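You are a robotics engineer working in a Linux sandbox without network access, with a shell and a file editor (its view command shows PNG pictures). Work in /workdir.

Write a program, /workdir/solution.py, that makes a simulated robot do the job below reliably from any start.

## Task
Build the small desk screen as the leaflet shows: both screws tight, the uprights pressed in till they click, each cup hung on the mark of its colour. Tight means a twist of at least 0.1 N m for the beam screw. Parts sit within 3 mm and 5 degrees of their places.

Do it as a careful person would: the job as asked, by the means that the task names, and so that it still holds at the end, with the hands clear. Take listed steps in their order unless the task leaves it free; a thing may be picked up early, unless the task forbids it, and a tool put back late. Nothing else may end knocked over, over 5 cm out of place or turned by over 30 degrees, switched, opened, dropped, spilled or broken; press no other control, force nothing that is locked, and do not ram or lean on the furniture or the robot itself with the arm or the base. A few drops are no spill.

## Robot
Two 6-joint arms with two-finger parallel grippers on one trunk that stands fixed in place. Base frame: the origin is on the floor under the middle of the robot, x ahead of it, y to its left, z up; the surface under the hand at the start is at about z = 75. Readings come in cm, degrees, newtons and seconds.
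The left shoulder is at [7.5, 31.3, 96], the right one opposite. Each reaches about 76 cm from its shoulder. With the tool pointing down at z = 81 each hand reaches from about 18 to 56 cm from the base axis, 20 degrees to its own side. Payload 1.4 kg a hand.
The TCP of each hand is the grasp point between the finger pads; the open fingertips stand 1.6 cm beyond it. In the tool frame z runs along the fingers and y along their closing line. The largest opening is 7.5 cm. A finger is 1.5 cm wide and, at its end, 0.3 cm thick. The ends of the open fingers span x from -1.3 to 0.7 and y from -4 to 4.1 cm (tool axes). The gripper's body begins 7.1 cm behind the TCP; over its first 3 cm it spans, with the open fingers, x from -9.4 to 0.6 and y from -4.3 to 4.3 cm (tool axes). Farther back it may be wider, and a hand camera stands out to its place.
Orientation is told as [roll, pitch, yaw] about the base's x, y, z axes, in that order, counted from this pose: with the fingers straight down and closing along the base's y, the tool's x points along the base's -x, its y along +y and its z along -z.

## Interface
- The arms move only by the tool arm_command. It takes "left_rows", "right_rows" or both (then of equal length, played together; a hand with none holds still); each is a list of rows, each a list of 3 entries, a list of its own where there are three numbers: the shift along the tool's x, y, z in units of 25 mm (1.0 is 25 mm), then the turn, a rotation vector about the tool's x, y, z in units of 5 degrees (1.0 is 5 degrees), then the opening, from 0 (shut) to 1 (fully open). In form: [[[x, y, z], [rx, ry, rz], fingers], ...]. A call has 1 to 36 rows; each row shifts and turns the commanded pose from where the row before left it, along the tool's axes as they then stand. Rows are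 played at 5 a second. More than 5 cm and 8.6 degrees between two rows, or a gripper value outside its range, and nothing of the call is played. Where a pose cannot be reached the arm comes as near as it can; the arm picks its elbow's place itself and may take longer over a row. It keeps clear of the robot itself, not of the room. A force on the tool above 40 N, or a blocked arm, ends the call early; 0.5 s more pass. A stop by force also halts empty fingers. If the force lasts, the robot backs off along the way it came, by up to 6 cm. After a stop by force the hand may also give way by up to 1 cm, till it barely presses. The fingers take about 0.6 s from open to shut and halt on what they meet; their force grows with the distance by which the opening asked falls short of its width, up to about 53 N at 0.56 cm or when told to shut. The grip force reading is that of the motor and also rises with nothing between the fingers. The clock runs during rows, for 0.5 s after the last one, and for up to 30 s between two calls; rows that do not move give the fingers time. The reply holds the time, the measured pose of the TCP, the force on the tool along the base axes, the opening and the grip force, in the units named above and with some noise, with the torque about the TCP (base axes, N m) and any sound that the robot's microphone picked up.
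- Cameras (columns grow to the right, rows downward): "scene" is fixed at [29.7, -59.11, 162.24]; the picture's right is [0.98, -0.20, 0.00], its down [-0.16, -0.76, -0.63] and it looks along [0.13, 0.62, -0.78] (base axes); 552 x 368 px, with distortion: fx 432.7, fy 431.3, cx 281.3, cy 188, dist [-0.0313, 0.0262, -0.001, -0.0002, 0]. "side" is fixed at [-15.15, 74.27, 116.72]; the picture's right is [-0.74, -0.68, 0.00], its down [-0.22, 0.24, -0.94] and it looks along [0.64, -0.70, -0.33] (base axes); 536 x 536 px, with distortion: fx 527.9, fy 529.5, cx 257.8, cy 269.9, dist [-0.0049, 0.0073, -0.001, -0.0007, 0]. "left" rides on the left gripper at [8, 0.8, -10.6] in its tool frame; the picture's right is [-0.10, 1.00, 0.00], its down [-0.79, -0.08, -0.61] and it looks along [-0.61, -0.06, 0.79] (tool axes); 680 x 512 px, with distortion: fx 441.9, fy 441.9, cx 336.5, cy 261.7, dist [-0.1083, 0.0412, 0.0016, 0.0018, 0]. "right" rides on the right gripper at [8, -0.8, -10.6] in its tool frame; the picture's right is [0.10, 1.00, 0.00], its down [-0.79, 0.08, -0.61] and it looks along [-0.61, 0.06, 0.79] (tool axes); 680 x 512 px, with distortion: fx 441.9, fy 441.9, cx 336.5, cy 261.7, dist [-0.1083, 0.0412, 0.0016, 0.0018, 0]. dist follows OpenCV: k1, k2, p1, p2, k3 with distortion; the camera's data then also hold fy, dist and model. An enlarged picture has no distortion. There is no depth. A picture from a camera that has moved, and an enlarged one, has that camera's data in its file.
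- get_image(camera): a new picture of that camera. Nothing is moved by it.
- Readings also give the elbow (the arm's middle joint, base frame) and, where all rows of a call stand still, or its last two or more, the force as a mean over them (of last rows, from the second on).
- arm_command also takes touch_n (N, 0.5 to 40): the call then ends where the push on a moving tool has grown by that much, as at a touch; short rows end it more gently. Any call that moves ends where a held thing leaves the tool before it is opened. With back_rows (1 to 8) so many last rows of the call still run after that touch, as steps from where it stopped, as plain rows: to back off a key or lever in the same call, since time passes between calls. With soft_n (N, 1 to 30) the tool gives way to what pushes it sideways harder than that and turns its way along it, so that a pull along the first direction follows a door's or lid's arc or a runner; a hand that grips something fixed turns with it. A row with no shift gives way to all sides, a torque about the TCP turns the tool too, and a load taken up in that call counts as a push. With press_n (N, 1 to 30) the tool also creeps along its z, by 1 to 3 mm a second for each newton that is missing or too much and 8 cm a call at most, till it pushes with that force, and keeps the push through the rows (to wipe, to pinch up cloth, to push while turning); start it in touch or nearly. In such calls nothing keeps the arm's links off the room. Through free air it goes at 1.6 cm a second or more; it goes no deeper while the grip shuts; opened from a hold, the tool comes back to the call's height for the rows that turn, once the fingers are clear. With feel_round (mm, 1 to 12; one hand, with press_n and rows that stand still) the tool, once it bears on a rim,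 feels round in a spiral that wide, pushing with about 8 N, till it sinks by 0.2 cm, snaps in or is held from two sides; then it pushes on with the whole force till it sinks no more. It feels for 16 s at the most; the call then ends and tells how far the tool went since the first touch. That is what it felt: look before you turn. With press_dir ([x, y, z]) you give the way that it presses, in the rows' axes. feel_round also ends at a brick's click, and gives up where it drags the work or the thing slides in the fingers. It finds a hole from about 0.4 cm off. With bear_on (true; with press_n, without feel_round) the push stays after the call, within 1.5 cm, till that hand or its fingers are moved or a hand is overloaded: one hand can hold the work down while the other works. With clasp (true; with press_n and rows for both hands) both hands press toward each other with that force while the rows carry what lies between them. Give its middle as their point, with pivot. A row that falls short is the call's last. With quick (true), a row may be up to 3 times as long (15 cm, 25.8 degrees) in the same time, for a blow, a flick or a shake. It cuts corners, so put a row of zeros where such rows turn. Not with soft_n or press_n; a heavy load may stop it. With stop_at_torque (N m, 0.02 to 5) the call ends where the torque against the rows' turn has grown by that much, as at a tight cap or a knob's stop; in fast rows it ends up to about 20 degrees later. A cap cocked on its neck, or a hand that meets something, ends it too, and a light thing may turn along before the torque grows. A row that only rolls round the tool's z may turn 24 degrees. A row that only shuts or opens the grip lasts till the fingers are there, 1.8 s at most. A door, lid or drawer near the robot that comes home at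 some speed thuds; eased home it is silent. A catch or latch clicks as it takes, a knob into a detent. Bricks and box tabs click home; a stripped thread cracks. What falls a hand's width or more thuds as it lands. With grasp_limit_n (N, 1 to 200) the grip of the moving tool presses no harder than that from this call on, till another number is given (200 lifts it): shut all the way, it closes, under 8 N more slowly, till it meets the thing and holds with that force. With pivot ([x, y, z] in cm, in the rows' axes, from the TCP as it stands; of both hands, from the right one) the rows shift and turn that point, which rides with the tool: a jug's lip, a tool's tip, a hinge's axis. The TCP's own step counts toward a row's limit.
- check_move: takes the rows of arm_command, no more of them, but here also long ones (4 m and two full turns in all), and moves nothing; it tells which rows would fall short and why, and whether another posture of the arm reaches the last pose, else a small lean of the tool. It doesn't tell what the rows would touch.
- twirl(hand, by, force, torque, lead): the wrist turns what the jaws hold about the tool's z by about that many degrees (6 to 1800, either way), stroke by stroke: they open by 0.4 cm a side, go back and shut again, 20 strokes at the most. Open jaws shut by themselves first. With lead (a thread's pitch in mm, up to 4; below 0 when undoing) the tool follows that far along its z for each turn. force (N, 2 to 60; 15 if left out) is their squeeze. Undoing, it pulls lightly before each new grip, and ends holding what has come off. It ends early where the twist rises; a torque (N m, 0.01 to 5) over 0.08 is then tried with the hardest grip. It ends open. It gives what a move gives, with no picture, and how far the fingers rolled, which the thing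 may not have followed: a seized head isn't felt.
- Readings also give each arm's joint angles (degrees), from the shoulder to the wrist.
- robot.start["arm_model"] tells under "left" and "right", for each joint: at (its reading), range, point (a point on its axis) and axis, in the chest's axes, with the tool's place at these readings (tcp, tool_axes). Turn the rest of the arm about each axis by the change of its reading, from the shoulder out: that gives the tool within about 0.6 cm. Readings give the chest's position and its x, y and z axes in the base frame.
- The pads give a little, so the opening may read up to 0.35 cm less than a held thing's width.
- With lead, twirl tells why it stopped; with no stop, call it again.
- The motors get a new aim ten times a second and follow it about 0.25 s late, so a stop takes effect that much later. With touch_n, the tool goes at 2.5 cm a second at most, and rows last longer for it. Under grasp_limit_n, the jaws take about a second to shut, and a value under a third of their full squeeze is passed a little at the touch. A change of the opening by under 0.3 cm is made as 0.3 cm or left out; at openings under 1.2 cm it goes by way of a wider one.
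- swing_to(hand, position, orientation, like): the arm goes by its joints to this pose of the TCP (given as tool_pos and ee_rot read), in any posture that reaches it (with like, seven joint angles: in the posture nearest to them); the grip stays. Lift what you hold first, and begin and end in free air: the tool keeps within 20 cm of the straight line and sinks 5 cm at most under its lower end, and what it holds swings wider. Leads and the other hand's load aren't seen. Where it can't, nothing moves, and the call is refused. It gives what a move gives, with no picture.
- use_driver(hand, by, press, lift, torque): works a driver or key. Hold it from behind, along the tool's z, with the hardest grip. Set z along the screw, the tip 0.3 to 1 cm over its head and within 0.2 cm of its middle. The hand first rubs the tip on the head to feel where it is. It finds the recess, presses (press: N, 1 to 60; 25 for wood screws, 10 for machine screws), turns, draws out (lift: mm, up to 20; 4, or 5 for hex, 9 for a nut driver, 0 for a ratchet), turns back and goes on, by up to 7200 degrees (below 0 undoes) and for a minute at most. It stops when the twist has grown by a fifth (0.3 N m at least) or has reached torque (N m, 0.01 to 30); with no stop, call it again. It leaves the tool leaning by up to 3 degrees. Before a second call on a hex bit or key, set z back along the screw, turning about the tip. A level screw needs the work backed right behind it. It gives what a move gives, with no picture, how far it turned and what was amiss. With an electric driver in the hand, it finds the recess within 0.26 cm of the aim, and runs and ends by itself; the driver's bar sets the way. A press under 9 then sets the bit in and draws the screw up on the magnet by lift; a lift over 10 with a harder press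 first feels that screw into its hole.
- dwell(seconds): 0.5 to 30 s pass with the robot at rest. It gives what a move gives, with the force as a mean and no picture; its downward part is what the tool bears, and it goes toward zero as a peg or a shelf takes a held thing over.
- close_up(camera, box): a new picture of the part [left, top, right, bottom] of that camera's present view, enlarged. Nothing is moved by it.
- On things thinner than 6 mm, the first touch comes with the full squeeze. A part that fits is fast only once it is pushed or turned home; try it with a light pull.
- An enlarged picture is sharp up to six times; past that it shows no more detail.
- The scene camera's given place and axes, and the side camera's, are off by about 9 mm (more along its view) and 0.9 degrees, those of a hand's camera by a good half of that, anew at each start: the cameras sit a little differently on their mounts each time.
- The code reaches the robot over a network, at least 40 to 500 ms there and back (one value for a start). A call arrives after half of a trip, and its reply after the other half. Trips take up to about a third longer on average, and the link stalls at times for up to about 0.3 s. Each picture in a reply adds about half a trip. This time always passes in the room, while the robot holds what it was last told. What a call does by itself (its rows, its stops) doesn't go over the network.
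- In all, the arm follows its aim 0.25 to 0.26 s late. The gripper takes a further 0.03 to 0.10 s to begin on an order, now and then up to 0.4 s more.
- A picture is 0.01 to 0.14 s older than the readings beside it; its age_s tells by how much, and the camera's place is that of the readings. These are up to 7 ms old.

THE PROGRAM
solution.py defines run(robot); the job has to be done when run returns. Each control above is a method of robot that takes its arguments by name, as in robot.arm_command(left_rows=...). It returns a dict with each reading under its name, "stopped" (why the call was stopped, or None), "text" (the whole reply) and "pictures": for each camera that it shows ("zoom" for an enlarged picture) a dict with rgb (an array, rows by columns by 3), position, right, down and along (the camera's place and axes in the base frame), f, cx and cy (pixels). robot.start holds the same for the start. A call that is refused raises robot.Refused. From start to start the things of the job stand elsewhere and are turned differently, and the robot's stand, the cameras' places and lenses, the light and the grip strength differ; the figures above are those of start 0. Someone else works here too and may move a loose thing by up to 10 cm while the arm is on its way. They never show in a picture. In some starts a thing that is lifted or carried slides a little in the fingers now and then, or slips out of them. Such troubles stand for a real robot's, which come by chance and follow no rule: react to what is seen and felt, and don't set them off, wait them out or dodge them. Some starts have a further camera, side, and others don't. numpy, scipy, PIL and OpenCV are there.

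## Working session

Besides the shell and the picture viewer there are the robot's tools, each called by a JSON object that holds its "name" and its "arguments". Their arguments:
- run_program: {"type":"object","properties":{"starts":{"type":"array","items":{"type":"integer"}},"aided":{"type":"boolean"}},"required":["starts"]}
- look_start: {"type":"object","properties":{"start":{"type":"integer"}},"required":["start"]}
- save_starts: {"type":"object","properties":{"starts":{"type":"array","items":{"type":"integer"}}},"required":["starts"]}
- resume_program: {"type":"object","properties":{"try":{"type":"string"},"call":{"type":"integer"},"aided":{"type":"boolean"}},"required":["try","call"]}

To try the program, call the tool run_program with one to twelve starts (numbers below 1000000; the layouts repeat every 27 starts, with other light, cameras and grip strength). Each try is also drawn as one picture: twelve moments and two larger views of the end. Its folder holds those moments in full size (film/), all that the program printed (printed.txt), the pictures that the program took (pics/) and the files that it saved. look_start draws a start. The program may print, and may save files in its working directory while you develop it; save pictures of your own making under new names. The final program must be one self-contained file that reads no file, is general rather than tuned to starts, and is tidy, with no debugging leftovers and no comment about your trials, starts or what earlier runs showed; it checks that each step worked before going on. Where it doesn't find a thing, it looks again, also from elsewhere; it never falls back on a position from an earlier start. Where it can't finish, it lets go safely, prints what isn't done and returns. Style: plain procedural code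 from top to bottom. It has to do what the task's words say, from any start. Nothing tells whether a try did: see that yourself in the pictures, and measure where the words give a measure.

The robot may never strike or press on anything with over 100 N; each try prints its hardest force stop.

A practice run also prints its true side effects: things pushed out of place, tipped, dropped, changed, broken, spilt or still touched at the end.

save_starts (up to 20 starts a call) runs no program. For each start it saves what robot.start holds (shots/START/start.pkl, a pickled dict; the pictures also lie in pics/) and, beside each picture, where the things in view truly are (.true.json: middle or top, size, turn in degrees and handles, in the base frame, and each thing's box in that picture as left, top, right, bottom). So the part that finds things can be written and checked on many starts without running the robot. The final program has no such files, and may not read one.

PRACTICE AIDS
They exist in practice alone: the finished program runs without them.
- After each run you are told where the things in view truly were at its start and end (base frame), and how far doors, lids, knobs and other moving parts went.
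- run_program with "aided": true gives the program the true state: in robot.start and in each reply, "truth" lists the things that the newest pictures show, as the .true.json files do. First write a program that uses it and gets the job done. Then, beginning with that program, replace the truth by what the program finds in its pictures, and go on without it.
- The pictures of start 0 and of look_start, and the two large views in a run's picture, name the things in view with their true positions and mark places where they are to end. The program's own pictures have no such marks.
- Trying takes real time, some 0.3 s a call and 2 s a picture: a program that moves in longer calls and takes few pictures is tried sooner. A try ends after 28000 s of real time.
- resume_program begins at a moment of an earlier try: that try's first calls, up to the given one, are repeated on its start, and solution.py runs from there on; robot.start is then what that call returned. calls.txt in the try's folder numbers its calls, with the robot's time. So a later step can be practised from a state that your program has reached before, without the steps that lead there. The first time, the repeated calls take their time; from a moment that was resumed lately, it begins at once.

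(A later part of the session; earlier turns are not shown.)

```bash
cd /workdir/dev; cat see.py kin.py
```

```text
from shapes import *
# ---------------------------------------------------------------- fitting an outline to pictures

DIRECTIONS = 12


def make_view(picture):
    """A picture with its lens, and for each edge direction the distance to the nearest such edge."""
    rgb = picture["rgb"].astype(np.float32)
    level = np.log(cv2.GaussianBlur(rgb, (0, 0), 1.2) + 0.25 * rgb.mean() + 2)
    gx = cv2.Sobel(level, cv2.CV_32F, 1, 0, scale=1 / 8)
    gy = cv2.Sobel(level, cv2.CV_32F, 0, 1, scale=1 / 8)
    channel = (gx * gx + gy * gy).argmax(2)[..., None]
    gx, gy = np.take_along_axis(gx, channel, 2)[..., 0], np.take_along_axis(gy, channel, 2)[..., 0]
    floor = max(0.006, 2.2 * np.percentile(np.hypot(gx, gy)[::3, ::3], 35))
    edges = cv2.Canny((gx * 2e4).astype(np.int16), (gy * 2e4).astype(np.int16), floor * 2e4, floor * 4e4, L2gradient=True) > 0
    angle = np.arctan2(gy, gx) * DIRECTIONS / np.pi
    reach = [cv2.distanceTransform((~(edges & (abs(wrap(angle - k, DIRECTIONS)) < 1.1))).astype(np.uint8), cv2.DIST_L2, 3)
             for k in range(DIRECTIONS)]
    return {"smooth": cv2.GaussianBlur(rgb, (0, 0), 0.8), "reach": np.minimum(reach, 250).astype(np.uint8),
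            "floor": floor, "dark": 0.25 * rgb.mean() + 2, "f": np.array([picture["f"], picture.get("fy", picture["f"])]),
            "centre": np.array([picture["cx"], picture["cy"]]), "dist": np.array(picture.get("dist", np.zeros(5))),
            "size": np.array(rgb.shape[1::-1])}


def project(view, points):
    """Pixels of points given in the camera's axes."""
    k1, k2, p1, p2, _ = view["dist"]
    depth = np.maximum(points[..., 2], 0.5)
    x, y = np.clip(points[..., 0] / depth, -3, 3), np.clip(points[..., 1] / depth, -3, 3)
    rr = x * x + y * y
    bend = 1 + k1 * rr + k2 * rr * rr
    return np.stack([x * bend + 2 * p1 * x * y + p2 * (rr + 2 * x * x),
                     y * bend + p1 * (rr + 2 * y * y) + 2 * p2 * x * y], -1) * view["f"] + view["centre"]


def hidden(points, solids):
    """Which points a solid hides from the camera; solids are (pose, low corner, high corner, cuts)."""
    covered, length = np.zeros(len(points), bool), np.linalg.norm(points, axis=1)
    for T, low, high, cuts in solids:
        middle, size = apply(T, (low + high) / 2), np.linalg.norm(high - low) / 2
        along = np.clip(points @ middle / length, 0, length)
        near = np.flatnonzero((middle @ middle - along * (2 * points @ middle / length - along) < size ** 2) & ~covered)
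        if len(near):
            planes = np.vstack([np.c_[np.eye(3), 0.02 - high], np.c_[-np.eye(3), low + 0.02], cuts]) @ inverse(T)
            rate = points[near] @ planes[:, :3].T + 1e-12
            meet = -planes[:, 3] / rate
            enter, leave = np.where(rate < 0, meet, 0).max(1), np.where(rate > 0, meet, 1).min(1)
            covered[near] = (np.minimum(leave, 1) - np.maximum(enter, 0)) * length[near] > 0.15
    return covered


def in_picture(view, points, border=4):
    at = project(view, points)
    return (points[..., 2] > 3) & (at > border).all(-1) & (at < view["size"] - 1 - border).all(-1)


def visible_edges(view, outline, T, solids, spacing=4.0, border=4):
    """Edge points of an outline at pose T (in the camera's axes) that the picture should show."""
    rows = outline["edges"]
    eye = inverse(T)[:3, 3]
    sight = eye - rows[:, :3]
    distance = np.linalg.norm(sight, axis=1)
    sight /= distance[:, None]
    across = np.cross(rows[:, 3:6], sight)
    pixels = STEP * view["f"][0] * np.linalg.norm(across, axis=1) / distance
    stride = np.minimum(2 ** np.ceil(np.log2(np.maximum(spacing / (pixels + 1e-6), 1))), 32)
    first, second = (rows[:, 6:9] * sight).sum(1), (rows[:, 9:12] * sight).sum(1)
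    round_side = ~rows[:, 6:9].any(1)
    keep = (rows[:, 14] % stride == 0) & (round_side | (np.maximum(first, second) > 0.04))
    corner = unit(rows[:, 6:9] + rows[:, 9:12])
    rim = round_side | (np.minimum(first, second) < 0)
    out = unit(across) * np.where((across * corner).sum(1) < 0, -1, 1)[:, None]
    local = (rows[:, :3] + rows[:, 12:13] * np.where(rim[:, None], out, corner))[keep]
    rows, rim = rows[keep], rim[keep]
    points = apply(T, local)
    keep = in_picture(view, points, border)
    keep[keep] = ~hidden(points[keep], [(T,) + s for s in outline["solids"]] + solids)
    weight = rows[:, 13] * np.where(rim | (rows[:, 12] < 0.05), 1.0, 0.3)
    return {"local": local[keep], "tangent": rows[keep, 3:6], "weight": weight[keep]}


def edge_pixels(view, edges, T):
    """Where the edge points fall, their normals there, and how the pixels follow a small motion of T."""
    local, R = edges["local"], T[:3, :3]
    points = apply(T, local)
    at = project(view, points)
    along = unit(project(view, points + 0.01 * edges["tangent"] @ R.T) - at)
    moves = np.concatenate([np.broadcast_to(np.eye(3), (len(local), 3, 3)),
                            np.radians(np.cross(np.eye(3), local[:, None, :]))], 1) @ R.T
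    slope = (project(view, points[:, None, :] + 0.001 * moves) - at[:, None, :]) / 0.001
    return at, np.c_[-along[:, 1], along[:, 0]], slope, points[:, 2]


def edge_misses(view, at, normal):
    """Distance from each pixel to the nearest edge of the picture that runs the same way."""
    direction = np.round(np.arctan2(normal[..., 1], normal[..., 0]) * DIRECTIONS / np.pi).astype(int) % DIRECTIONS
    u, v = np.moveaxis(np.clip(at + 0.5, 0, view["size"] - 1).astype(int), -1, 0)
    return view["reach"][direction, v, u].astype(np.float32)


def search_pose(view, outline, T, cover, solids, rng):
    """Try many poses round T, spread as its covariance says, and narrow in on the best."""
    root = np.linalg.cholesky(cover + 1e-9 * np.eye(6))
    edges = visible_edges(view, outline, T, solids, 5.0)
    if len(edges["local"]) < 8:
        return T
    pick = rng.permutation(len(edges["local"]))[:300]
    edges = {key: value[pick] for key, value in edges.items()}
    at, normal, slope, _ = edge_pixels(view, edges, T)
    slope = np.einsum("ij,nik->jnk", root, slope).astype(np.float32)
    weight = edges["weight"] / edges["weight"].sum()
    spread = np.sqrt((slope ** 2).sum(2).mean(1).sum())
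    if spread < 1.0:
        return T
    tries, heat = rng.normal(size=(3000, 6)) * 1.2, 1.0
    for width in np.geomspace(max(spread / 4, 2.0), 1.3, 7):
        moved = at + np.tensordot(tries.astype(np.float32), slope, 1)
        score = (1 / (1 + (edge_misses(view, moved, normal) / width) ** 2)) @ weight - 0.004 * (tries ** 2).sum(1)
        order = np.argsort(-score)
        best, heat = tries[order[:60]], heat * 0.65
        parents = best[(rng.random(900) ** 2 * 60).astype(int)]
        sizes = np.linalg.svd(slope.reshape(6, -1) / np.sqrt(len(at)), full_matrices=False)
        steps = np.minimum(0.6, width / (sizes[1] + 1e-6)) * rng.normal(size=(900, 6)) * rng.uniform(0.2, 1, (900, 1))
        tries = np.vstack([best, parents + steps @ sizes[0].T])
    return T @ nudge(root @ best[0])


def find_edges(view, at, normal, reach):
    """For each point, the offset along its normal of the likeliest edge, and whether there is one."""
    offsets = np.arange(-2 * reach - 3, 2 * reach + 3.1) / 2
    along = np.c_[normal[:, 1], -normal[:, 0]]
    strip = at[:, None, :] + offsets[None, :, None] * normal[:, None, :]
    profile = sum(cv2.remap(view["smooth"], (strip + k * along[:, None, :]).astype(np.float32), None, cv2.INTER_CUBIC,
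                            borderMode=cv2.BORDER_REPLICATE) for k in (-1.5, 0, 1.5)) / 3
    slope = np.linalg.norm(profile[:, 4:] - profile[:, :-4], axis=2) / 2 / np.sqrt(3)
    contrast = slope / (profile[:, 2:-2].mean(2) + view["dark"]) / view["floor"]
    before, here, after = slope[:, :-2], slope[:, 1:-1], slope[:, 2:]
    peak = (here >= before) & (here > after) & (contrast[:, 1:-1] > 0.8)
    place = offsets[3:-3] + 0.25 * (before - after) / np.minimum(before - 2 * here + after, -1e-6)
    merit = peak * np.minimum(contrast[:, 1:-1], 6) ** 0.5 * np.exp(-0.5 * (offsets[3:-3] / (0.5 * reach)) ** 2)
    best, index = merit.argmax(1), np.arange(len(at))
    return place[index, best], peak[index, best], np.minimum(contrast[:, 1:-1][index, best] / 3, 1)


def refine_pose(views, outline, T, prior, cover, solids):
    """Pull the outline onto the edges of pictures taken from one place.

    Gives the pose, what the pictures say about it (a matrix and a vector of information),
    the share of the outline that was found, and the number of points looked for.
    """
    belief = np.linalg.inv(cover + 1e-9 * np.eye(6))
    for stage, reach in enumerate((4, 4, 3, 2, 2)):
        if stage in (0, 2):
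            shown = [(view, visible_edges(view, outline, T, solids)) for view in views]
        matrix, vector, found, sought, count = np.zeros((6, 6)), np.zeros(6), 0.0, 1e-9, 0
        for view, edges in shown:
            if len(edges["local"]) < 4:
                continue
            at, normal, slope, depth = edge_pixels(view, edges, T)
            scale = view["f"][0] / depth
            offset, there, sharp = find_edges(view, at, normal, int(reach * np.clip(np.median(scale) / 40, 1, 2)))
            rows = np.einsum("nik,nk->ni", slope, normal)
            error = np.hypot(0.35, 0.012 * scale)
            width = np.maximum(0.4 * reach, 2 * error)
            weight = edges["weight"] * there * sharp / (1 + (offset / width) ** 2) ** 2 / error ** 2
            weight *= np.minimum(0.25, 3.3 / scale)
            matrix += rows.T @ (rows * weight[:, None])
            vector += rows.T @ (offset * weight)
            found += edges["weight"] @ (there & (abs(offset) < np.maximum(1.2, 2.5 * error)))
            sought += edges["weight"].sum()
            count += len(at)
        step = np.linalg.solve(matrix + belief, vector + belief @ gap(T, prior))
        T, vector = T @ nudge(step), vector - matrix @ step
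    return T, matrix, vector, found / sought, count
from see import *
# ---------------------------------------------------------------- the arms' geometry

BASE = {"left": np.array([6.0, 30.0, 96.0]), "right": np.array([6.0, -30.0, 96.0])}
LINKS = np.array([[0, 0, 0], [2, 0, 0], [0, 0, 26.4], [24.5, 0, 6], [0, 0, -7.4], [0, 0, 0]])
AXES = [2, 1, 1, 1, 0, 2]
ZEROS = np.array([0, 0, 90, 90, 0, 0])
FLANGE = pose(DOWN, (-4.4, 0, -16.63))
LOWEST = np.array([-140, -80, 0, -88, -88, -118])
HIGHEST = np.array([140, 118, 160, 88, 88, 118])
MASSES = [(1, (0, 0, 13), 1.0), (2, (14, 0, 5), 0.9), (3, (0, 0, -5), 0.4), (4, (0, 0, 0), 0.3), (6, (-3, 0, -9), 0.8)]
GIVE = [0, 0.04, 0.08, 0.37, 0.71]
FINGER_EDGES = [(-1, [(0.666, 0.388, 1.322), (0.691, 0.803, -1.14), (0.705, 2.542, -5.354), (0.683, 2.561, -6.247)]),
                (-1, [(0.527, 0.073, 1.668), (-0.675, 0.028, 1.452), (-4.519, 0.225, -2.992)]),
                (1, [(0.654, 0.277, 1.41), (0.682, 0.712, -1.135), (0.669, 2.31, -4.931), (0.425, 2.485, -6.505)]),
                (1, [(0.344, -0.044, 1.906), (-1.248, -0.071, 0.695), (-4.667, 0.158, -3.113)]),
                (1, [(0.747, -3.091, -6.349), (0.679, 2.467, -6.29)])]
FINGER_WAIST = [(0.7, 0, -1.14), (0.7, 0.78, -1.14), (-2.9, 0, -1.14), (-2.9, 0.4, -1.14)]
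FINGER_TIP = [(0.68, 0, 1.65), (-0.75, 0, 1.65), (0.68, 0.33, 1.65), (-0.75, 0.3, 1.65)]
FINGER_ROOT = [(0.7, 0, -6.3), (0.7, 2.55, -5.2), (0.7, 2.55, -6.3), (-9.4, 0, -6.3), (-9.4, 0.5, -6.3), (-7.5, 0, -5.3)]
FINGER_PIECES = {side: [hull(np.array(FINGER_WAIST + end) * [1, side, 1], 0.1) for end in (FINGER_TIP, FINGER_ROOT)] for side in (-1, 1)}
FINGER_SPHERES = [(0.5, 1.47, 0.17), (-0.6, 1.47, 0.17), (0.45, 0.5, 0.26), (-0.5, 0.5, 0.24), (-1.35, 0.5, 0.22),
                  (0.35, -0.8, 0.37), (-1, -0.8, 0.33), (-2.3, -0.8, 0.3), (0.1, -2.4, 0.65), (-1.9, -2.4, 0.5),
                  (-3.6, -2.4, 0.4), (-0.2, -4.1, 1.0), (-3, -4.1, 0.8), (-5.3, -4.1, 0.6), (-0.5, -5.6, 1.3),
                  (-3.5, -5.6, 1.0), (-6.3, -5.6, 0.9), (-8.7, -5.8, 0.7)]
ARM_SPHERES = ([(6, x, y, -8.2, 1.9) for x in (-1.2, -4.4, -7.6) for y in (-2.8, 0, 2.8)]
               + [(6, -4.4, 0, -12, 3.5), (6, -4.4, 0, -16.6, 3.5), (6, 2, 0, -12, 1), (6, 5, 0, -12, 1.2), (6, 8.7, 0, -11.6, 2.4)]
               + [(3, 0, 0, 0, 4), (3, 0, 0, -4, 3.5), (3, 6.5, 0, -7.4, 4.2), (2, 0, 0, 0, 5)]
               + [(2, x, 0, 6, 3) for x in (2, 6, 10, 14, 18, 21)] + [(1, 0, 0, z, 3.5) for z in (4, 10, 16, 21)])


def link_frames(hand, angles):
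    """The frames of the six joints and of the tool, for any number of sets of joint angles."""
    angles = np.radians(np.asarray(angles, float) - ZEROS)
    T, frames = pose(p=BASE[hand]), []
    for j, axis in enumerate(AXES):
        step = np.zeros(angles.shape[:-1] + (4, 4)) + pose(p=LINKS[j])
        u, v, c, s = (axis + 1) % 3, (axis + 2) % 3, np.cos(angles[..., j]), np.sin(angles[..., j])
        step[..., u, u], step[..., u, v], step[..., v, u], step[..., v, v] = c, -s, s, c
        T = T @ step
        frames.append(T)
    return frames + [T @ FLANGE]


def joints_for(hand, T):
    """Joint angles that put the tool at T (any number of poses), and how far the arm is from stretched."""
    x, z = T[..., :3, 0], T[..., :3, 2]
    wrist = T[..., :3, 3] - 16.63 * z - 4.4 * x - BASE[hand]
    first = np.arctan2(wrist[..., 1], wrist[..., 0])
    out = np.stack([np.cos(first), np.sin(first), 0 * first], -1)
    side = np.cross(Z, out)
    pitch = np.arctan2(-(z * out).sum(-1), -z[..., 2])
    reach, rise = (wrist * out).sum(-1) - 2 + 7.4 * np.sin(pitch), wrist[..., 2] + 7.4 * np.cos(pitch)
    upper, fore, span = 26.4, np.hypot(24.5, 6), np.hypot(reach, rise)
    bend = np.arccos(np.clip((span ** 2 - upper ** 2 - fore ** 2) / (2 * upper * fore), -1, 1))
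    second = np.arctan2(reach, rise) - np.arctan2(fore * np.sin(bend), upper + fore * np.cos(bend))
    third = bend + np.arctan2(6, 24.5)
    fifth = np.arcsin(np.clip((z * side).sum(-1), -1, 1))
    axle = out * np.cos(pitch)[..., None] - Z * np.sin(pitch)[..., None]
    sixth = np.arctan2((np.cross(axle, x) * z).sum(-1), -(axle * x).sum(-1))
    angles = np.degrees(np.stack([first, second, third, pitch + np.pi - second - third, fifth, sixth], -1))
    return angles, upper + fore - span


def sag(hand, angles):
    """How far the links hang below what the motors read, by their own weight."""
    frames, droop = link_frames(hand, angles), np.zeros(np.shape(angles))
    for link, point, mass in MASSES:
        place = frames[link][..., :3, :] @ np.r_[point, 1]
        for j in range(1, min(link + 1, 5)):
            lever = np.cross(Z, place - frames[j][..., :3, 3])
            droop[..., j] += GIVE[j] * 0.0981 * mass * (lever * frames[j][..., :3, AXES[j]]).sum(-1)
    return droop


def camera_mount(hand):
    along = unit(np.array([-0.6093, -0.0598 * SIDE[hand], 0.7907]))
    right = np.array([-0.0976 * SIDE[hand], 0.9952, 0])
    right = unit(right - along * (right @ along))
    return pose(np.c_[right, np.cross(along, right), along], (7.955, 0.782 * SIDE[hand], -10.63))


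def finger_outline(hand, width):
    edges = []
    for side, corners in FINGER_EDGES:
        corners = (np.array(corners) + [0, width / 2, 0]) * [1, side * SIDE[hand], 1]
        edges += [line(a, b, X, X) for a, b in zip(corners, corners[1:])]
    return shape([], edges)


def body_solids(frames, width, with_camera):
    """The parts of an arm that may hide something from a camera."""
    tool = frames[6]
    solids = [(tool @ shift(y=side * width / 2),) + piece for side in (-1, 1) for piece in FINGER_PIECES[side]]
    solids += [(tool,) + box((-9.4, -6.4, -10.1), (0.85, 6.4, -6.15))]
    if with_camera:
        solids += [(tool,) + drum(-4.4, 0, 3.2, -20, -10), (tool,) + box((-2, -2.6, -13.5), (10.7, 2.6, -9.7)),
                   (frames[3],) + box((-3.5, -3.5, -11), (10, 3.5, 3.5)), (frames[2],) + box((-4, -3, 2), (24, 3, 9))]
    return solids


def body_spheres(frames, width):
    """Centres and radii of spheres that enclose an arm, the more loosely the farther from its fingertips."""
    fingers = [(6, x, side * (width / 2 + r), z, r) for x, z, r in FINGER_SPHERES for side in (-1, 1)]
    table = np.array(fingers + ARM_SPHERES)
    centres = [frames[k][..., None, :3, :3] @ table[table[:, 0] == k, 1:4, None] + frames[k][..., None, :3, 3:] for k in (6, 3, 2, 1)]
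    return np.concatenate(centres, -3)[..., 0], table[:, 4] + np.where(table[:, 0] == 6, np.clip(-table[:, 3] / 12, 0, 0.7), 0.8)
```

```bash
cd /workdir/dev; cat belief.py find.py
```

```text
from parts import *
# ---------------------------------------------------------------- what the robot believes
# One Kalman filter holds the errors of both arms and the place of every thing. A place is told
# in the axes of the thing's carrier: the room (None), a hand, or another thing.

PLAY = np.array([0.16, 0.04, 0.03, 0.04, 0.11, 0.1])
SLACK = np.array([0.1, 0.05, 0.06, 0.09, 0.09, 0.09])
ARM_DOUBT = {"offset": [0.3, 0.5, 0.5, 1.8, 1.8, 2.2], "base": [0.9, 0.4, 0.2, 0.2, 0.45, 0.1],
             "mount": [0.36, 0.36, 0.48, 0.3, 0.3, 0.3], "slack": SLACK}
KEYS = [(hand, part) for hand in HANDS for part in ARM_DOUBT] + list(SHAPES)
SLOT = {key: slice(6 * i, 6 * i + 6) for i, key in enumerate(KEYS)}
COVER = np.zeros((6 * len(KEYS), 6 * len(KEYS)))
ARM, PLACE, CARRIER = {}, {}, {}
RANDOM = np.random.default_rng(1)


def read_joints(reply, hand):
    """The joint angles of a reply, sharpened by its finer reading of the tool's pose."""
    roll, pitch, yaw = reply[hand + "_ee_rot"]
    tool = pose(turn(Z, yaw) @ turn(Y, pitch) @ turn(X, roll) @ DOWN, reply[hand + "_tool_pos"])
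    q, side = reply[hand + "_joint angles"], SIDE[hand]
    angles = np.array([-side * q[0], q[1], q[3], q[4], side * (q[5] - 90), side * q[6]])
    frames = link_frames(hand, angles)
    rates, weight = joint_rates(frames, frames[6]), 1 / np.repeat([0.012, 0.05], 3) ** 2
    return angles + np.linalg.solve(rates.T @ (rates * weight[:, None]) + np.eye(6) / 0.04 ** 2, rates.T @ (weight * gap(frames[6], tool)))


def joint_rates(frames, T):
    """How frame T moves, in its own axes, for one degree of each joint."""
    return np.array([carry_over(inverse(T) @ frame)[:, 3 + axis] for frame, axis in zip(frames, AXES)]).T


def begin_belief(reply):
    COVER[:] = 0
    PLACE.clear()
    CARRIER.clear()
    for hand in HANDS:
        ARM[hand] = {"read": read_joints(reply, hand), "width": reply[hand + "_opening"], "play": np.zeros(6),
                     "offset": np.array([0, 0.3, -0.15, 0, 0, 0]), "slack": np.zeros(6),
                     "base": nudge(np.array([0, 0, -0.17, 0, -1, 0])), "mount": camera_mount(hand)}
        for part, doubt in ARM_DOUBT.items():
            loosen((hand, part), doubt)


def arm_base(hand):
    return shift(*BASE[hand]) @ ARM[hand]["base"] @ shift(*-BASE[hand])


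def arm_frames(hand, read=None):
    """Where the links and the tool truly are at these joint readings."""
    arm = ARM[hand]
    read = arm["read"] if read is None else read
    frames = link_frames(hand, read + arm["offset"] + arm["slack"] + arm["play"] + sag(hand, read))
    return [arm_base(hand) @ frame for frame in frames]


def reading_for(hand, T):
    """The joint readings at which the tool truly is at T, and the degrees of room that the joints have there."""
    arm = ARM[hand]
    angles, stretch = joints_for(hand, inverse(arm_base(hand)) @ T)
    angles = angles - arm["offset"] - arm["slack"] - arm["play"]
    read = angles - sag(hand, angles - sag(hand, angles))
    return read, np.minimum(np.minimum(read - LOWEST, HIGHEST - read).min(-1), 15 * stretch)


def arm_has_moved(hand, read):
    """Take a new reading; the links lag in their play, and what was learnt of this posture fades."""
    arm, slot = ARM[hand], SLOT[hand, "slack"]
    change = read - arm["read"]
    arm["read"], arm["play"] = read, np.clip(arm["play"] - change, -PLAY, PLAY)
    kept = np.exp(-abs(change).max() / 10 - np.minimum(abs(change), 0.5) * 10 * PLAY)
    arm["slack"] = arm["slack"] * kept
    COVER[slot] *= kept[:, None]
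    COVER[:, slot] *= kept
    loosen((hand, "slack"), SLACK * np.sqrt(1 - kept ** 2))


def where(key):
    """The pose of a thing or a hand in the room."""
    if key is None or key in HANDS:
        return arm_frames(key)[6] if key else np.eye(4)
    return where(CARRIER[key]) @ PLACE[key]


def camera_pose(hand):
    return where(hand) @ ARM[hand]["mount"]


def error_rates(key):
    """How a thing or a hand moves, in the room's axes, with each of the filter's errors."""
    rates = np.zeros((6, len(COVER)))
    if key in HANDS:
        rates[:, SLOT[key, "offset"]] = rates[:, SLOT[key, "slack"]] = joint_rates(arm_frames(key), np.eye(4))
        rates[:, SLOT[key, "base"]] = carry_over(shift(*BASE[key]) @ ARM[key]["base"])
    elif key:
        rates = error_rates(CARRIER[key])
        rates[:, SLOT[key]] = carry_over(where(key))
    return rates


def relative_rates(name, carrier):
    return carry_over(inverse(where(name))) @ (error_rates(name) - error_rates(carrier))


def loosen(key, doubt):
    COVER[SLOT[key], SLOT[key]] += np.diag(np.square(doubt))


def loosen_flat(name, slide, twist):
    """The thing may have slid and turned on what it stands on."""
    spread = np.kron(np.eye(2), where(name)[:3, :3].T) * [slide, slide, 0.01, 0.02, 0.02, twist]
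    COVER[SLOT[name], SLOT[name]] += spread @ spread.T


def forget(name):
    COVER[SLOT[name]] = COVER[:, SLOT[name]] = 0
    PLACE.pop(name, None)
    CARRIER.pop(name, None)


def believe(name, carrier, place, doubt):
    forget(name)
    PLACE[name], CARRIER[name] = place, carrier
    loosen(name, doubt)


def attach(name, carrier):
    """From now on the thing rides with another carrier."""
    rates = relative_rates(name, carrier)
    PLACE[name], CARRIER[name] = inverse(where(carrier)) @ where(name), carrier
    COVER[SLOT[name]] = rates @ COVER
    COVER[:, SLOT[name]] = COVER @ rates.T


def relabel(name, likeness):
    """Give a thing other axes, in which it looks the same."""
    rates, PLACE[name] = carry_over(inverse(likeness)), PLACE[name] @ likeness
    COVER[SLOT[name]] = rates @ COVER[SLOT[name]]
    COVER[:, SLOT[name]] = COVER[:, SLOT[name]] @ rates.T


def learn(rates, matrix, vector):
    """Take in a measurement, given as information about the motion that these rates describe."""
    spread = COVER @ rates.T
    gain = spread @ np.linalg.inv(np.eye(6) + matrix @ rates @ spread)
    change = gain @ vector
    COVER[:] -= gain @ matrix @ spread.T
    COVER[:] = (COVER + COVER.T) / 2
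    for name in PLACE:
        PLACE[name] = PLACE[name] @ nudge(change[SLOT[name]])
    for hand, arm in ARM.items():
        for part in ("offset", "slack"):
            arm[part] = arm[part] + change[SLOT[hand, part]]
        for part in ("base", "mount"):
            arm[part] = arm[part] @ nudge(change[SLOT[hand, part]])


def suppose(name, carrier, place, doubt):
    """Take in that a thing is near this place on a carrier, as its fit or its support demands."""
    matrix = np.diag(1 / np.square(doubt))
    learn(relative_rates(name, carrier), matrix, matrix @ gap(where(name), where(carrier) @ place))


def held_by(hand):
    return next((name for name in PLACE if CARRIER[name] == hand), None)
from belief import *
# ---------------------------------------------------------------- finding and following things in pictures
# A colour is told against the table's: log red over green, log blue over green, log brightness,
# then how far its hue and its brightness may stray.

COLOURS = {"grey": (-0.16, 0.20, 0.12, 0.07, 0.35), "white": (-0.15, 0.23, 0.58, 0.07, 0.3), "dark": (-0.17, 0.27, -0.55, 0.08, 0.6),
           "teal": (-0.69, 0.24, 0, 0.2, 0.7), "brown": (0.13, 0.08, -0.13, 0.06, 0.5), "beige": (-0.09, 0.11, 0.44, 0.06, 0.3),
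           "wood": (0.11, -0.11, 0.14, 0.07, 0.4), "blue": (-0.72, 0.77, 0.1, 0.3, 1), "yellow": (0.08, -1.1, 0.2, 0.5, 1),
           "red": (0.9, 0.14, 0.2, 0.35, 1), "slate": (-0.17, 0.25, -0.35, 0.09, 0.9)}
TABLE_TOP = np.array([[17, -55], [82, 68]])
FURNITURE = {"table": box((19, -90, 60), (100, 90, TABLE)), "shelf": box((-40, -70, 60), (14.5, 70, 90.5)),
             "trunk": box((-40, -15, 60), (9, 15, 150)), "leaflet": box((67, -40, TABLE), (95, 11, 108))}
GLIMPSES = {}
FIT_FLOOR = np.diag(np.repeat([0.008, 0.03], 3) ** 2)


def solids_in_view(hand, skip=None):
    """Everything that may hide something, in the axes of this hand's camera."""
    solids = [solid for other in HANDS for solid in body_solids(arm_frames(other), ARM[other]["width"], other != hand)]
    for name in PLACE:
        if name != skip:
            T = where(name)
            solids += [(T,) + solid for solid in SHAPES[name]["solids"]]
    to_camera = inverse(camera_pose(hand))
    return [(to_camera @ solid[0],) + solid[1:] for solid in solids]


def rays_through(view, pixels):
    lens = np.array([[view["f"][0], 0, view["centre"][0]], [0, view["f"][1], view["centre"][1]], [0, 0, 1]])
    flat = cv2.undistortPoints(np.asarray(pixels, float)[:, None, :], lens, view["dist"])[:, 0]
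    return np.c_[flat, np.ones(len(flat))]


def points_at_height(camera, rays, height):
    rays = rays @ camera[:3, :3].T
    return camera[:3, 3] + rays * ((height - camera[2, 3]) / np.minimum(rays[:, 2], -0.05))[:, None]


def on_table(points):
    return ((points[..., :2] > TABLE_TOP[0]) & (points[..., :2] < TABLE_TOP[1])).all(-1)


def bare_pixels(hand, view):
    """A mask, at a quarter of the size, of where no known thing stands before the table, and one of the table itself."""
    rows, columns = np.mgrid[2:view["size"][1]:4, 2:view["size"][0]:4]
    camera = camera_pose(hand)
    points = points_at_height(camera, rays_through(view, np.c_[columns.ravel(), rows.ravel()]), TABLE)
    furniture = [(inverse(camera),) + FURNITURE[key] for key in ("shelf", "leaflet")]
    bare = ~hidden(apply(inverse(camera), points), solids_in_view(hand) + furniture)
    return bare.reshape(rows.shape), (bare & on_table(points)).reshape(rows.shape)


def colour_shades(hand, view):
    """The picture's colours against the table's, at a quarter of the size."""
    level = np.log(cv2.blur(view["smooth"], (3, 3))[2::4, 2::4] + 3)
    shades = np.dstack([level[..., 0] - level[..., 1], level[..., 2] - level[..., 1], level.max(2)])
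    table = bare_pixels(hand, view)[1]
    return shades - np.median(shades[table] if table.sum() > 200 else shades.reshape(-1, 3), axis=0)


def colour_match(shades, colour):
    red, blue, bright, hue_room, bright_room = COLOURS[colour]
    miss = (((shades - (red, blue, bright)) / (hue_room, hue_room, bright_room)) ** 2).sum(-1)
    return 1 / (1 + (miss / 2) ** 2)


def quarter_lookup(image, at):
    u, v = np.moveaxis(np.clip(at / 4, 0, np.array(image.shape[1::-1]) - 1).astype(int), -1, 0)
    return image[v, u]


def pose_scores(view, bare, matches, outline, rows, poses, width):
    """How well edges and colours bear out each of many poses, given in the camera's axes."""
    R, p = poses[:, :3, :3].transpose(0, 2, 1), poses[:, None, :3, 3]
    sight = unit(-p @ poses[:, :3, :3] - rows[:, :3])
    round_side = ~rows[:, 6:9].any(1)
    facing = round_side | (np.maximum((sight * rows[:, 6:9]).sum(-1), (sight * rows[:, 9:12]).sum(-1)) > 0.04)
    out = np.where(round_side[:, None], unit(np.cross(rows[:, 3:6], sight)), unit(rows[:, 6:9] + rows[:, 9:12]))
    points, tangent = (rows[:, :3] + rows[:, 12:13] * out) @ R + p, rows[:, 3:6] @ R
    at = project(view, points)
    along = tangent[..., :2] * points[..., 2:] - points[..., :2] * tangent[..., 2:]
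    near = 1 / (1 + (edge_misses(view, at, along[..., ::-1] * [-1, 1]) / width) ** 2)
    shown = ((at > 0) & (at < view["size"])).all(-1) & quarter_lookup(bare, at)
    weight = facing * abs(rows[:, 13])
    edge_score = (np.where(shown, near, 0.35) * weight).sum(1) / weight.sum(1)
    colour_score = 0
    for colour, spots, share in outline["patches"]:
        at = project(view, spots @ R + p)
        shown = ((at > 0) & (at < view["size"])).all(-1) & quarter_lookup(bare, at)
        colour_score += share * np.where(shown, quarter_lookup(matches[colour], at), 0.3).mean(1)
    return edge_score * colour_score / sum(share for _, _, share in outline["patches"])


def likely_places(hand, view, shades, bare, name, rest):
    """The best few places for a thing that lies as the pose rest says, but anywhere and turned any way."""
    outline, camera = SHAPES[name], camera_pose(hand)
    matches = {colour: colour_match(shades, colour) * bare for colour, _, _ in outline["patches"]}
    colour, spots, _ = outline["patches"][0]
    pixels = np.argwhere(matches[colour] > 0.5)[:, ::-1] * 4 + 2
    if len(pixels) < 6:
        return []
    spots = apply(rest, spots[RANDOM.integers(len(spots), size=3000)])
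    hits = points_at_height(camera, rays_through(view, pixels[RANDOM.integers(len(pixels), size=3000)]), spots[:, 2])
    yaws = RANDOM.uniform(-180, 180, 3000)
    guesses = np.c_[(hits - (flat_poses(np.c_[0 * hits[:, :2], yaws])[:, :3, :3] @ spots[..., None])[..., 0])[:, :2], yaws]
    guesses = guesses[on_table(guesses)]
    if len(guesses) < 30:
        return []
    rows = outline["edges"][RANDOM.permutation(len(outline["edges"]))[:110]]
    length = np.ptp(apply(rest, rows[:, :3])[:, :2], axis=0).max()
    scores = pose_scores(view, bare, matches, outline, rows[:50], inverse(camera) @ flat_poses(guesses) @ rest, 10)
    guesses = guesses[np.argsort(-scores)[:24]]
    for stride, width in ((2, 8), (1.5, 6), (1, 5), (0.6, 4), (0.4, 3), (0.2, 3)):
        steps = RANDOM.normal(size=(24, 30, 3)) * RANDOM.uniform(0.1, 1, (24, 30, 3)) * stride * [max(1, length / 12), 1, 120 / length]
        steps[:, 0] = 0
        steps[..., :2] = steps[..., :2] @ flat_poses(guesses)[:, :2, :2].transpose(0, 2, 1)
        tries = guesses[:, None, :] + steps
        scores = pose_scores(view, bare, matches, outline, rows, inverse(camera) @ flat_poses(tries.reshape(-1, 3)) @ rest, width)
        scores = scores.reshape(24, 30)
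        guesses, scores = tries[np.arange(24), scores.argmax(1)], scores.max(1)
    best = []
    for k in np.argsort(-scores):
        distinct = all(np.hypot(*(guesses[k] - other)[:2]) > 1.5 or abs(wrap(guesses[k][2] - other[2], outline["period"] or 1)) > 20 for other in best)
        if scores[k] > max(0.2, 0.7 * scores.max()) and distinct:
            best.append(guesses[k])
    trace("   likely", name, scores.max(), best[:3])  #dbg
    return [flat_poses(guess) @ rest for guess in best[:3]]


def camera_rates(hand, name):
    rates = error_rates(hand)
    rates[:, SLOT[hand, "mount"]] = carry_over(camera_pose(hand))
    return carry_over(inverse(where(name))) @ (error_rates(name) - rates)


def fit_outline(views, outline, expected, rates, solids, cover=None):
    """Fit an outline to the pictures near where the filter expects it, without changing the filter."""
    cover = rates @ COVER @ rates.T + FIT_FLOOR if cover is None else cover
    T = search_pose(views[0], outline, expected, cover, solids, RANDOM)
    T, matrix, vector, share, count = refine_pose(views, outline, T, expected, cover, solids)
    soften = np.linalg.inv(np.eye(6) + matrix @ FIT_FLOOR)
    move = gap(expected, T)
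    return {"rates": rates, "matrix": soften @ matrix, "vector": soften @ (vector + matrix @ move), "pose": T,
            "share": share, "count": count, "surprise": move @ np.linalg.solve(cover, move)}


def fit_thing(hand, views, name, cover=None):
    expected = inverse(camera_pose(hand)) @ where(name)
    return fit_outline(views, SHAPES[name], expected, camera_rates(hand, name), solids_in_view(hand, name), cover)


def colour_fit(hand, view, shades, name, T):
    """For a thing at T (in the camera's axes): how well its worst patch has its colour, and whether all are in plain sight."""
    solids, matches, plain = solids_in_view(hand, name), [], True
    for colour, spots, _ in SHAPES[name]["patches"]:
        points = apply(T, spots)
        shown = in_picture(view, points, 8) & ~hidden(points, solids)
        plain &= shown.mean() > 0.7 and unit(points.mean(0)) @ camera_pose(hand)[2, :3] < -0.5
        if shown.mean() > 0.3:
            matches.append(colour_match(quarter_lookup(shades, project(view, points[shown])), colour).mean())
    return min(matches, default=1.0), plain


def follow(hand, views, name, least=0.5):
    """Correct the filter by what the pictures show of a thing; tells the share of its outline that was there."""
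    fit = fit_thing(hand, views, name)
    good = fit["count"] >= 12 and fit["share"] >= least and fit["surprise"] < 40
    trace("   follow", hand, name, fit["count"], fit["share"], fit["surprise"], gap(inverse(camera_pose(hand)) @ where(name), fit["pose"]), "" if good else "REJECT") if fit["count"] else 0  #dbg
    if good:
        learn(fit["rates"], fit["matrix"], fit["vector"])
    return fit["share"] if good else 0.0


def follow_fingers(hand, view):
    """The fingers in a hand's own picture tell how its camera sits on the mount."""
    expected, rates = inverse(ARM[hand]["mount"]), np.zeros((6, len(COVER)))
    rates[:, SLOT[hand, "mount"]] = -carry_over(ARM[hand]["mount"])
    fit = fit_outline([view], finger_outline(hand, ARM[hand]["width"]), expected, rates, [])
    trace("   fingers", hand, fit["count"], fit["share"], fit["surprise"], gap(camera_mount(hand), inverse(fit["pose"])))  #dbg
    if fit["share"] > 0.5:
        soften = np.linalg.inv(np.eye(6) + 25 * fit["matrix"] @ FIT_FLOOR)
        learn(rates, soften @ fit["matrix"], soften @ fit["vector"])


def discover(hand, view, shades, name, rests):
    """Search a picture for a thing whose place is not known, and believe in it if outline and colours fit.

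    A thing that fits but is not all in plain sight is only noted among the glimpses.
    """
    bare, best = bare_pixels(hand, view)[0], (0.55, None, None, False)
    for place in [place for rest in rests for place in likely_places(hand, view, shades, bare, name, rest)]:
        believe(name, None, place, np.zeros(6))
        loosen_flat(name, 2.5, 5)
        rates, sight = camera_rates(hand, name), unit((inverse(place) @ camera_pose(hand))[:3, 3])
        across = np.zeros((6, 6))
        across[:3, :3] = (np.eye(3) - np.outer(sight, sight)) / 0.7 ** 2
        fit = fit_thing(hand, [view], name, np.linalg.inv(np.linalg.inv(rates @ COVER @ rates.T + FIT_FLOOR) + across))
        colour, plain = colour_fit(hand, view, shades, name, fit["pose"])
        merit = fit["share"] * min(1, 0.5 + colour) * (fit["surprise"] < 25) * (fit["count"] >= 10)
        trace("   discover", name, place[:2, 3], yaw_of(place), fit["count"], "share", fit["share"], "colour", colour, plain, fit["surprise"], "merit", merit)  #dbg
        best = max(best, (merit, place, fit, plain and fit["count"] > 20), key=lambda entry: entry[0])
        forget(name)
    merit, place, fit, plain = best
    if plain and merit > 0.7:
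        believe(name, None, place, np.zeros(6))
        loosen_flat(name, 2.5, 5)
        learn(fit["rates"], fit["matrix"], fit["vector"])
    elif fit:
        GLIMPSES.setdefault(name, []).append((merit * fit["count"] ** 0.3, place))
```

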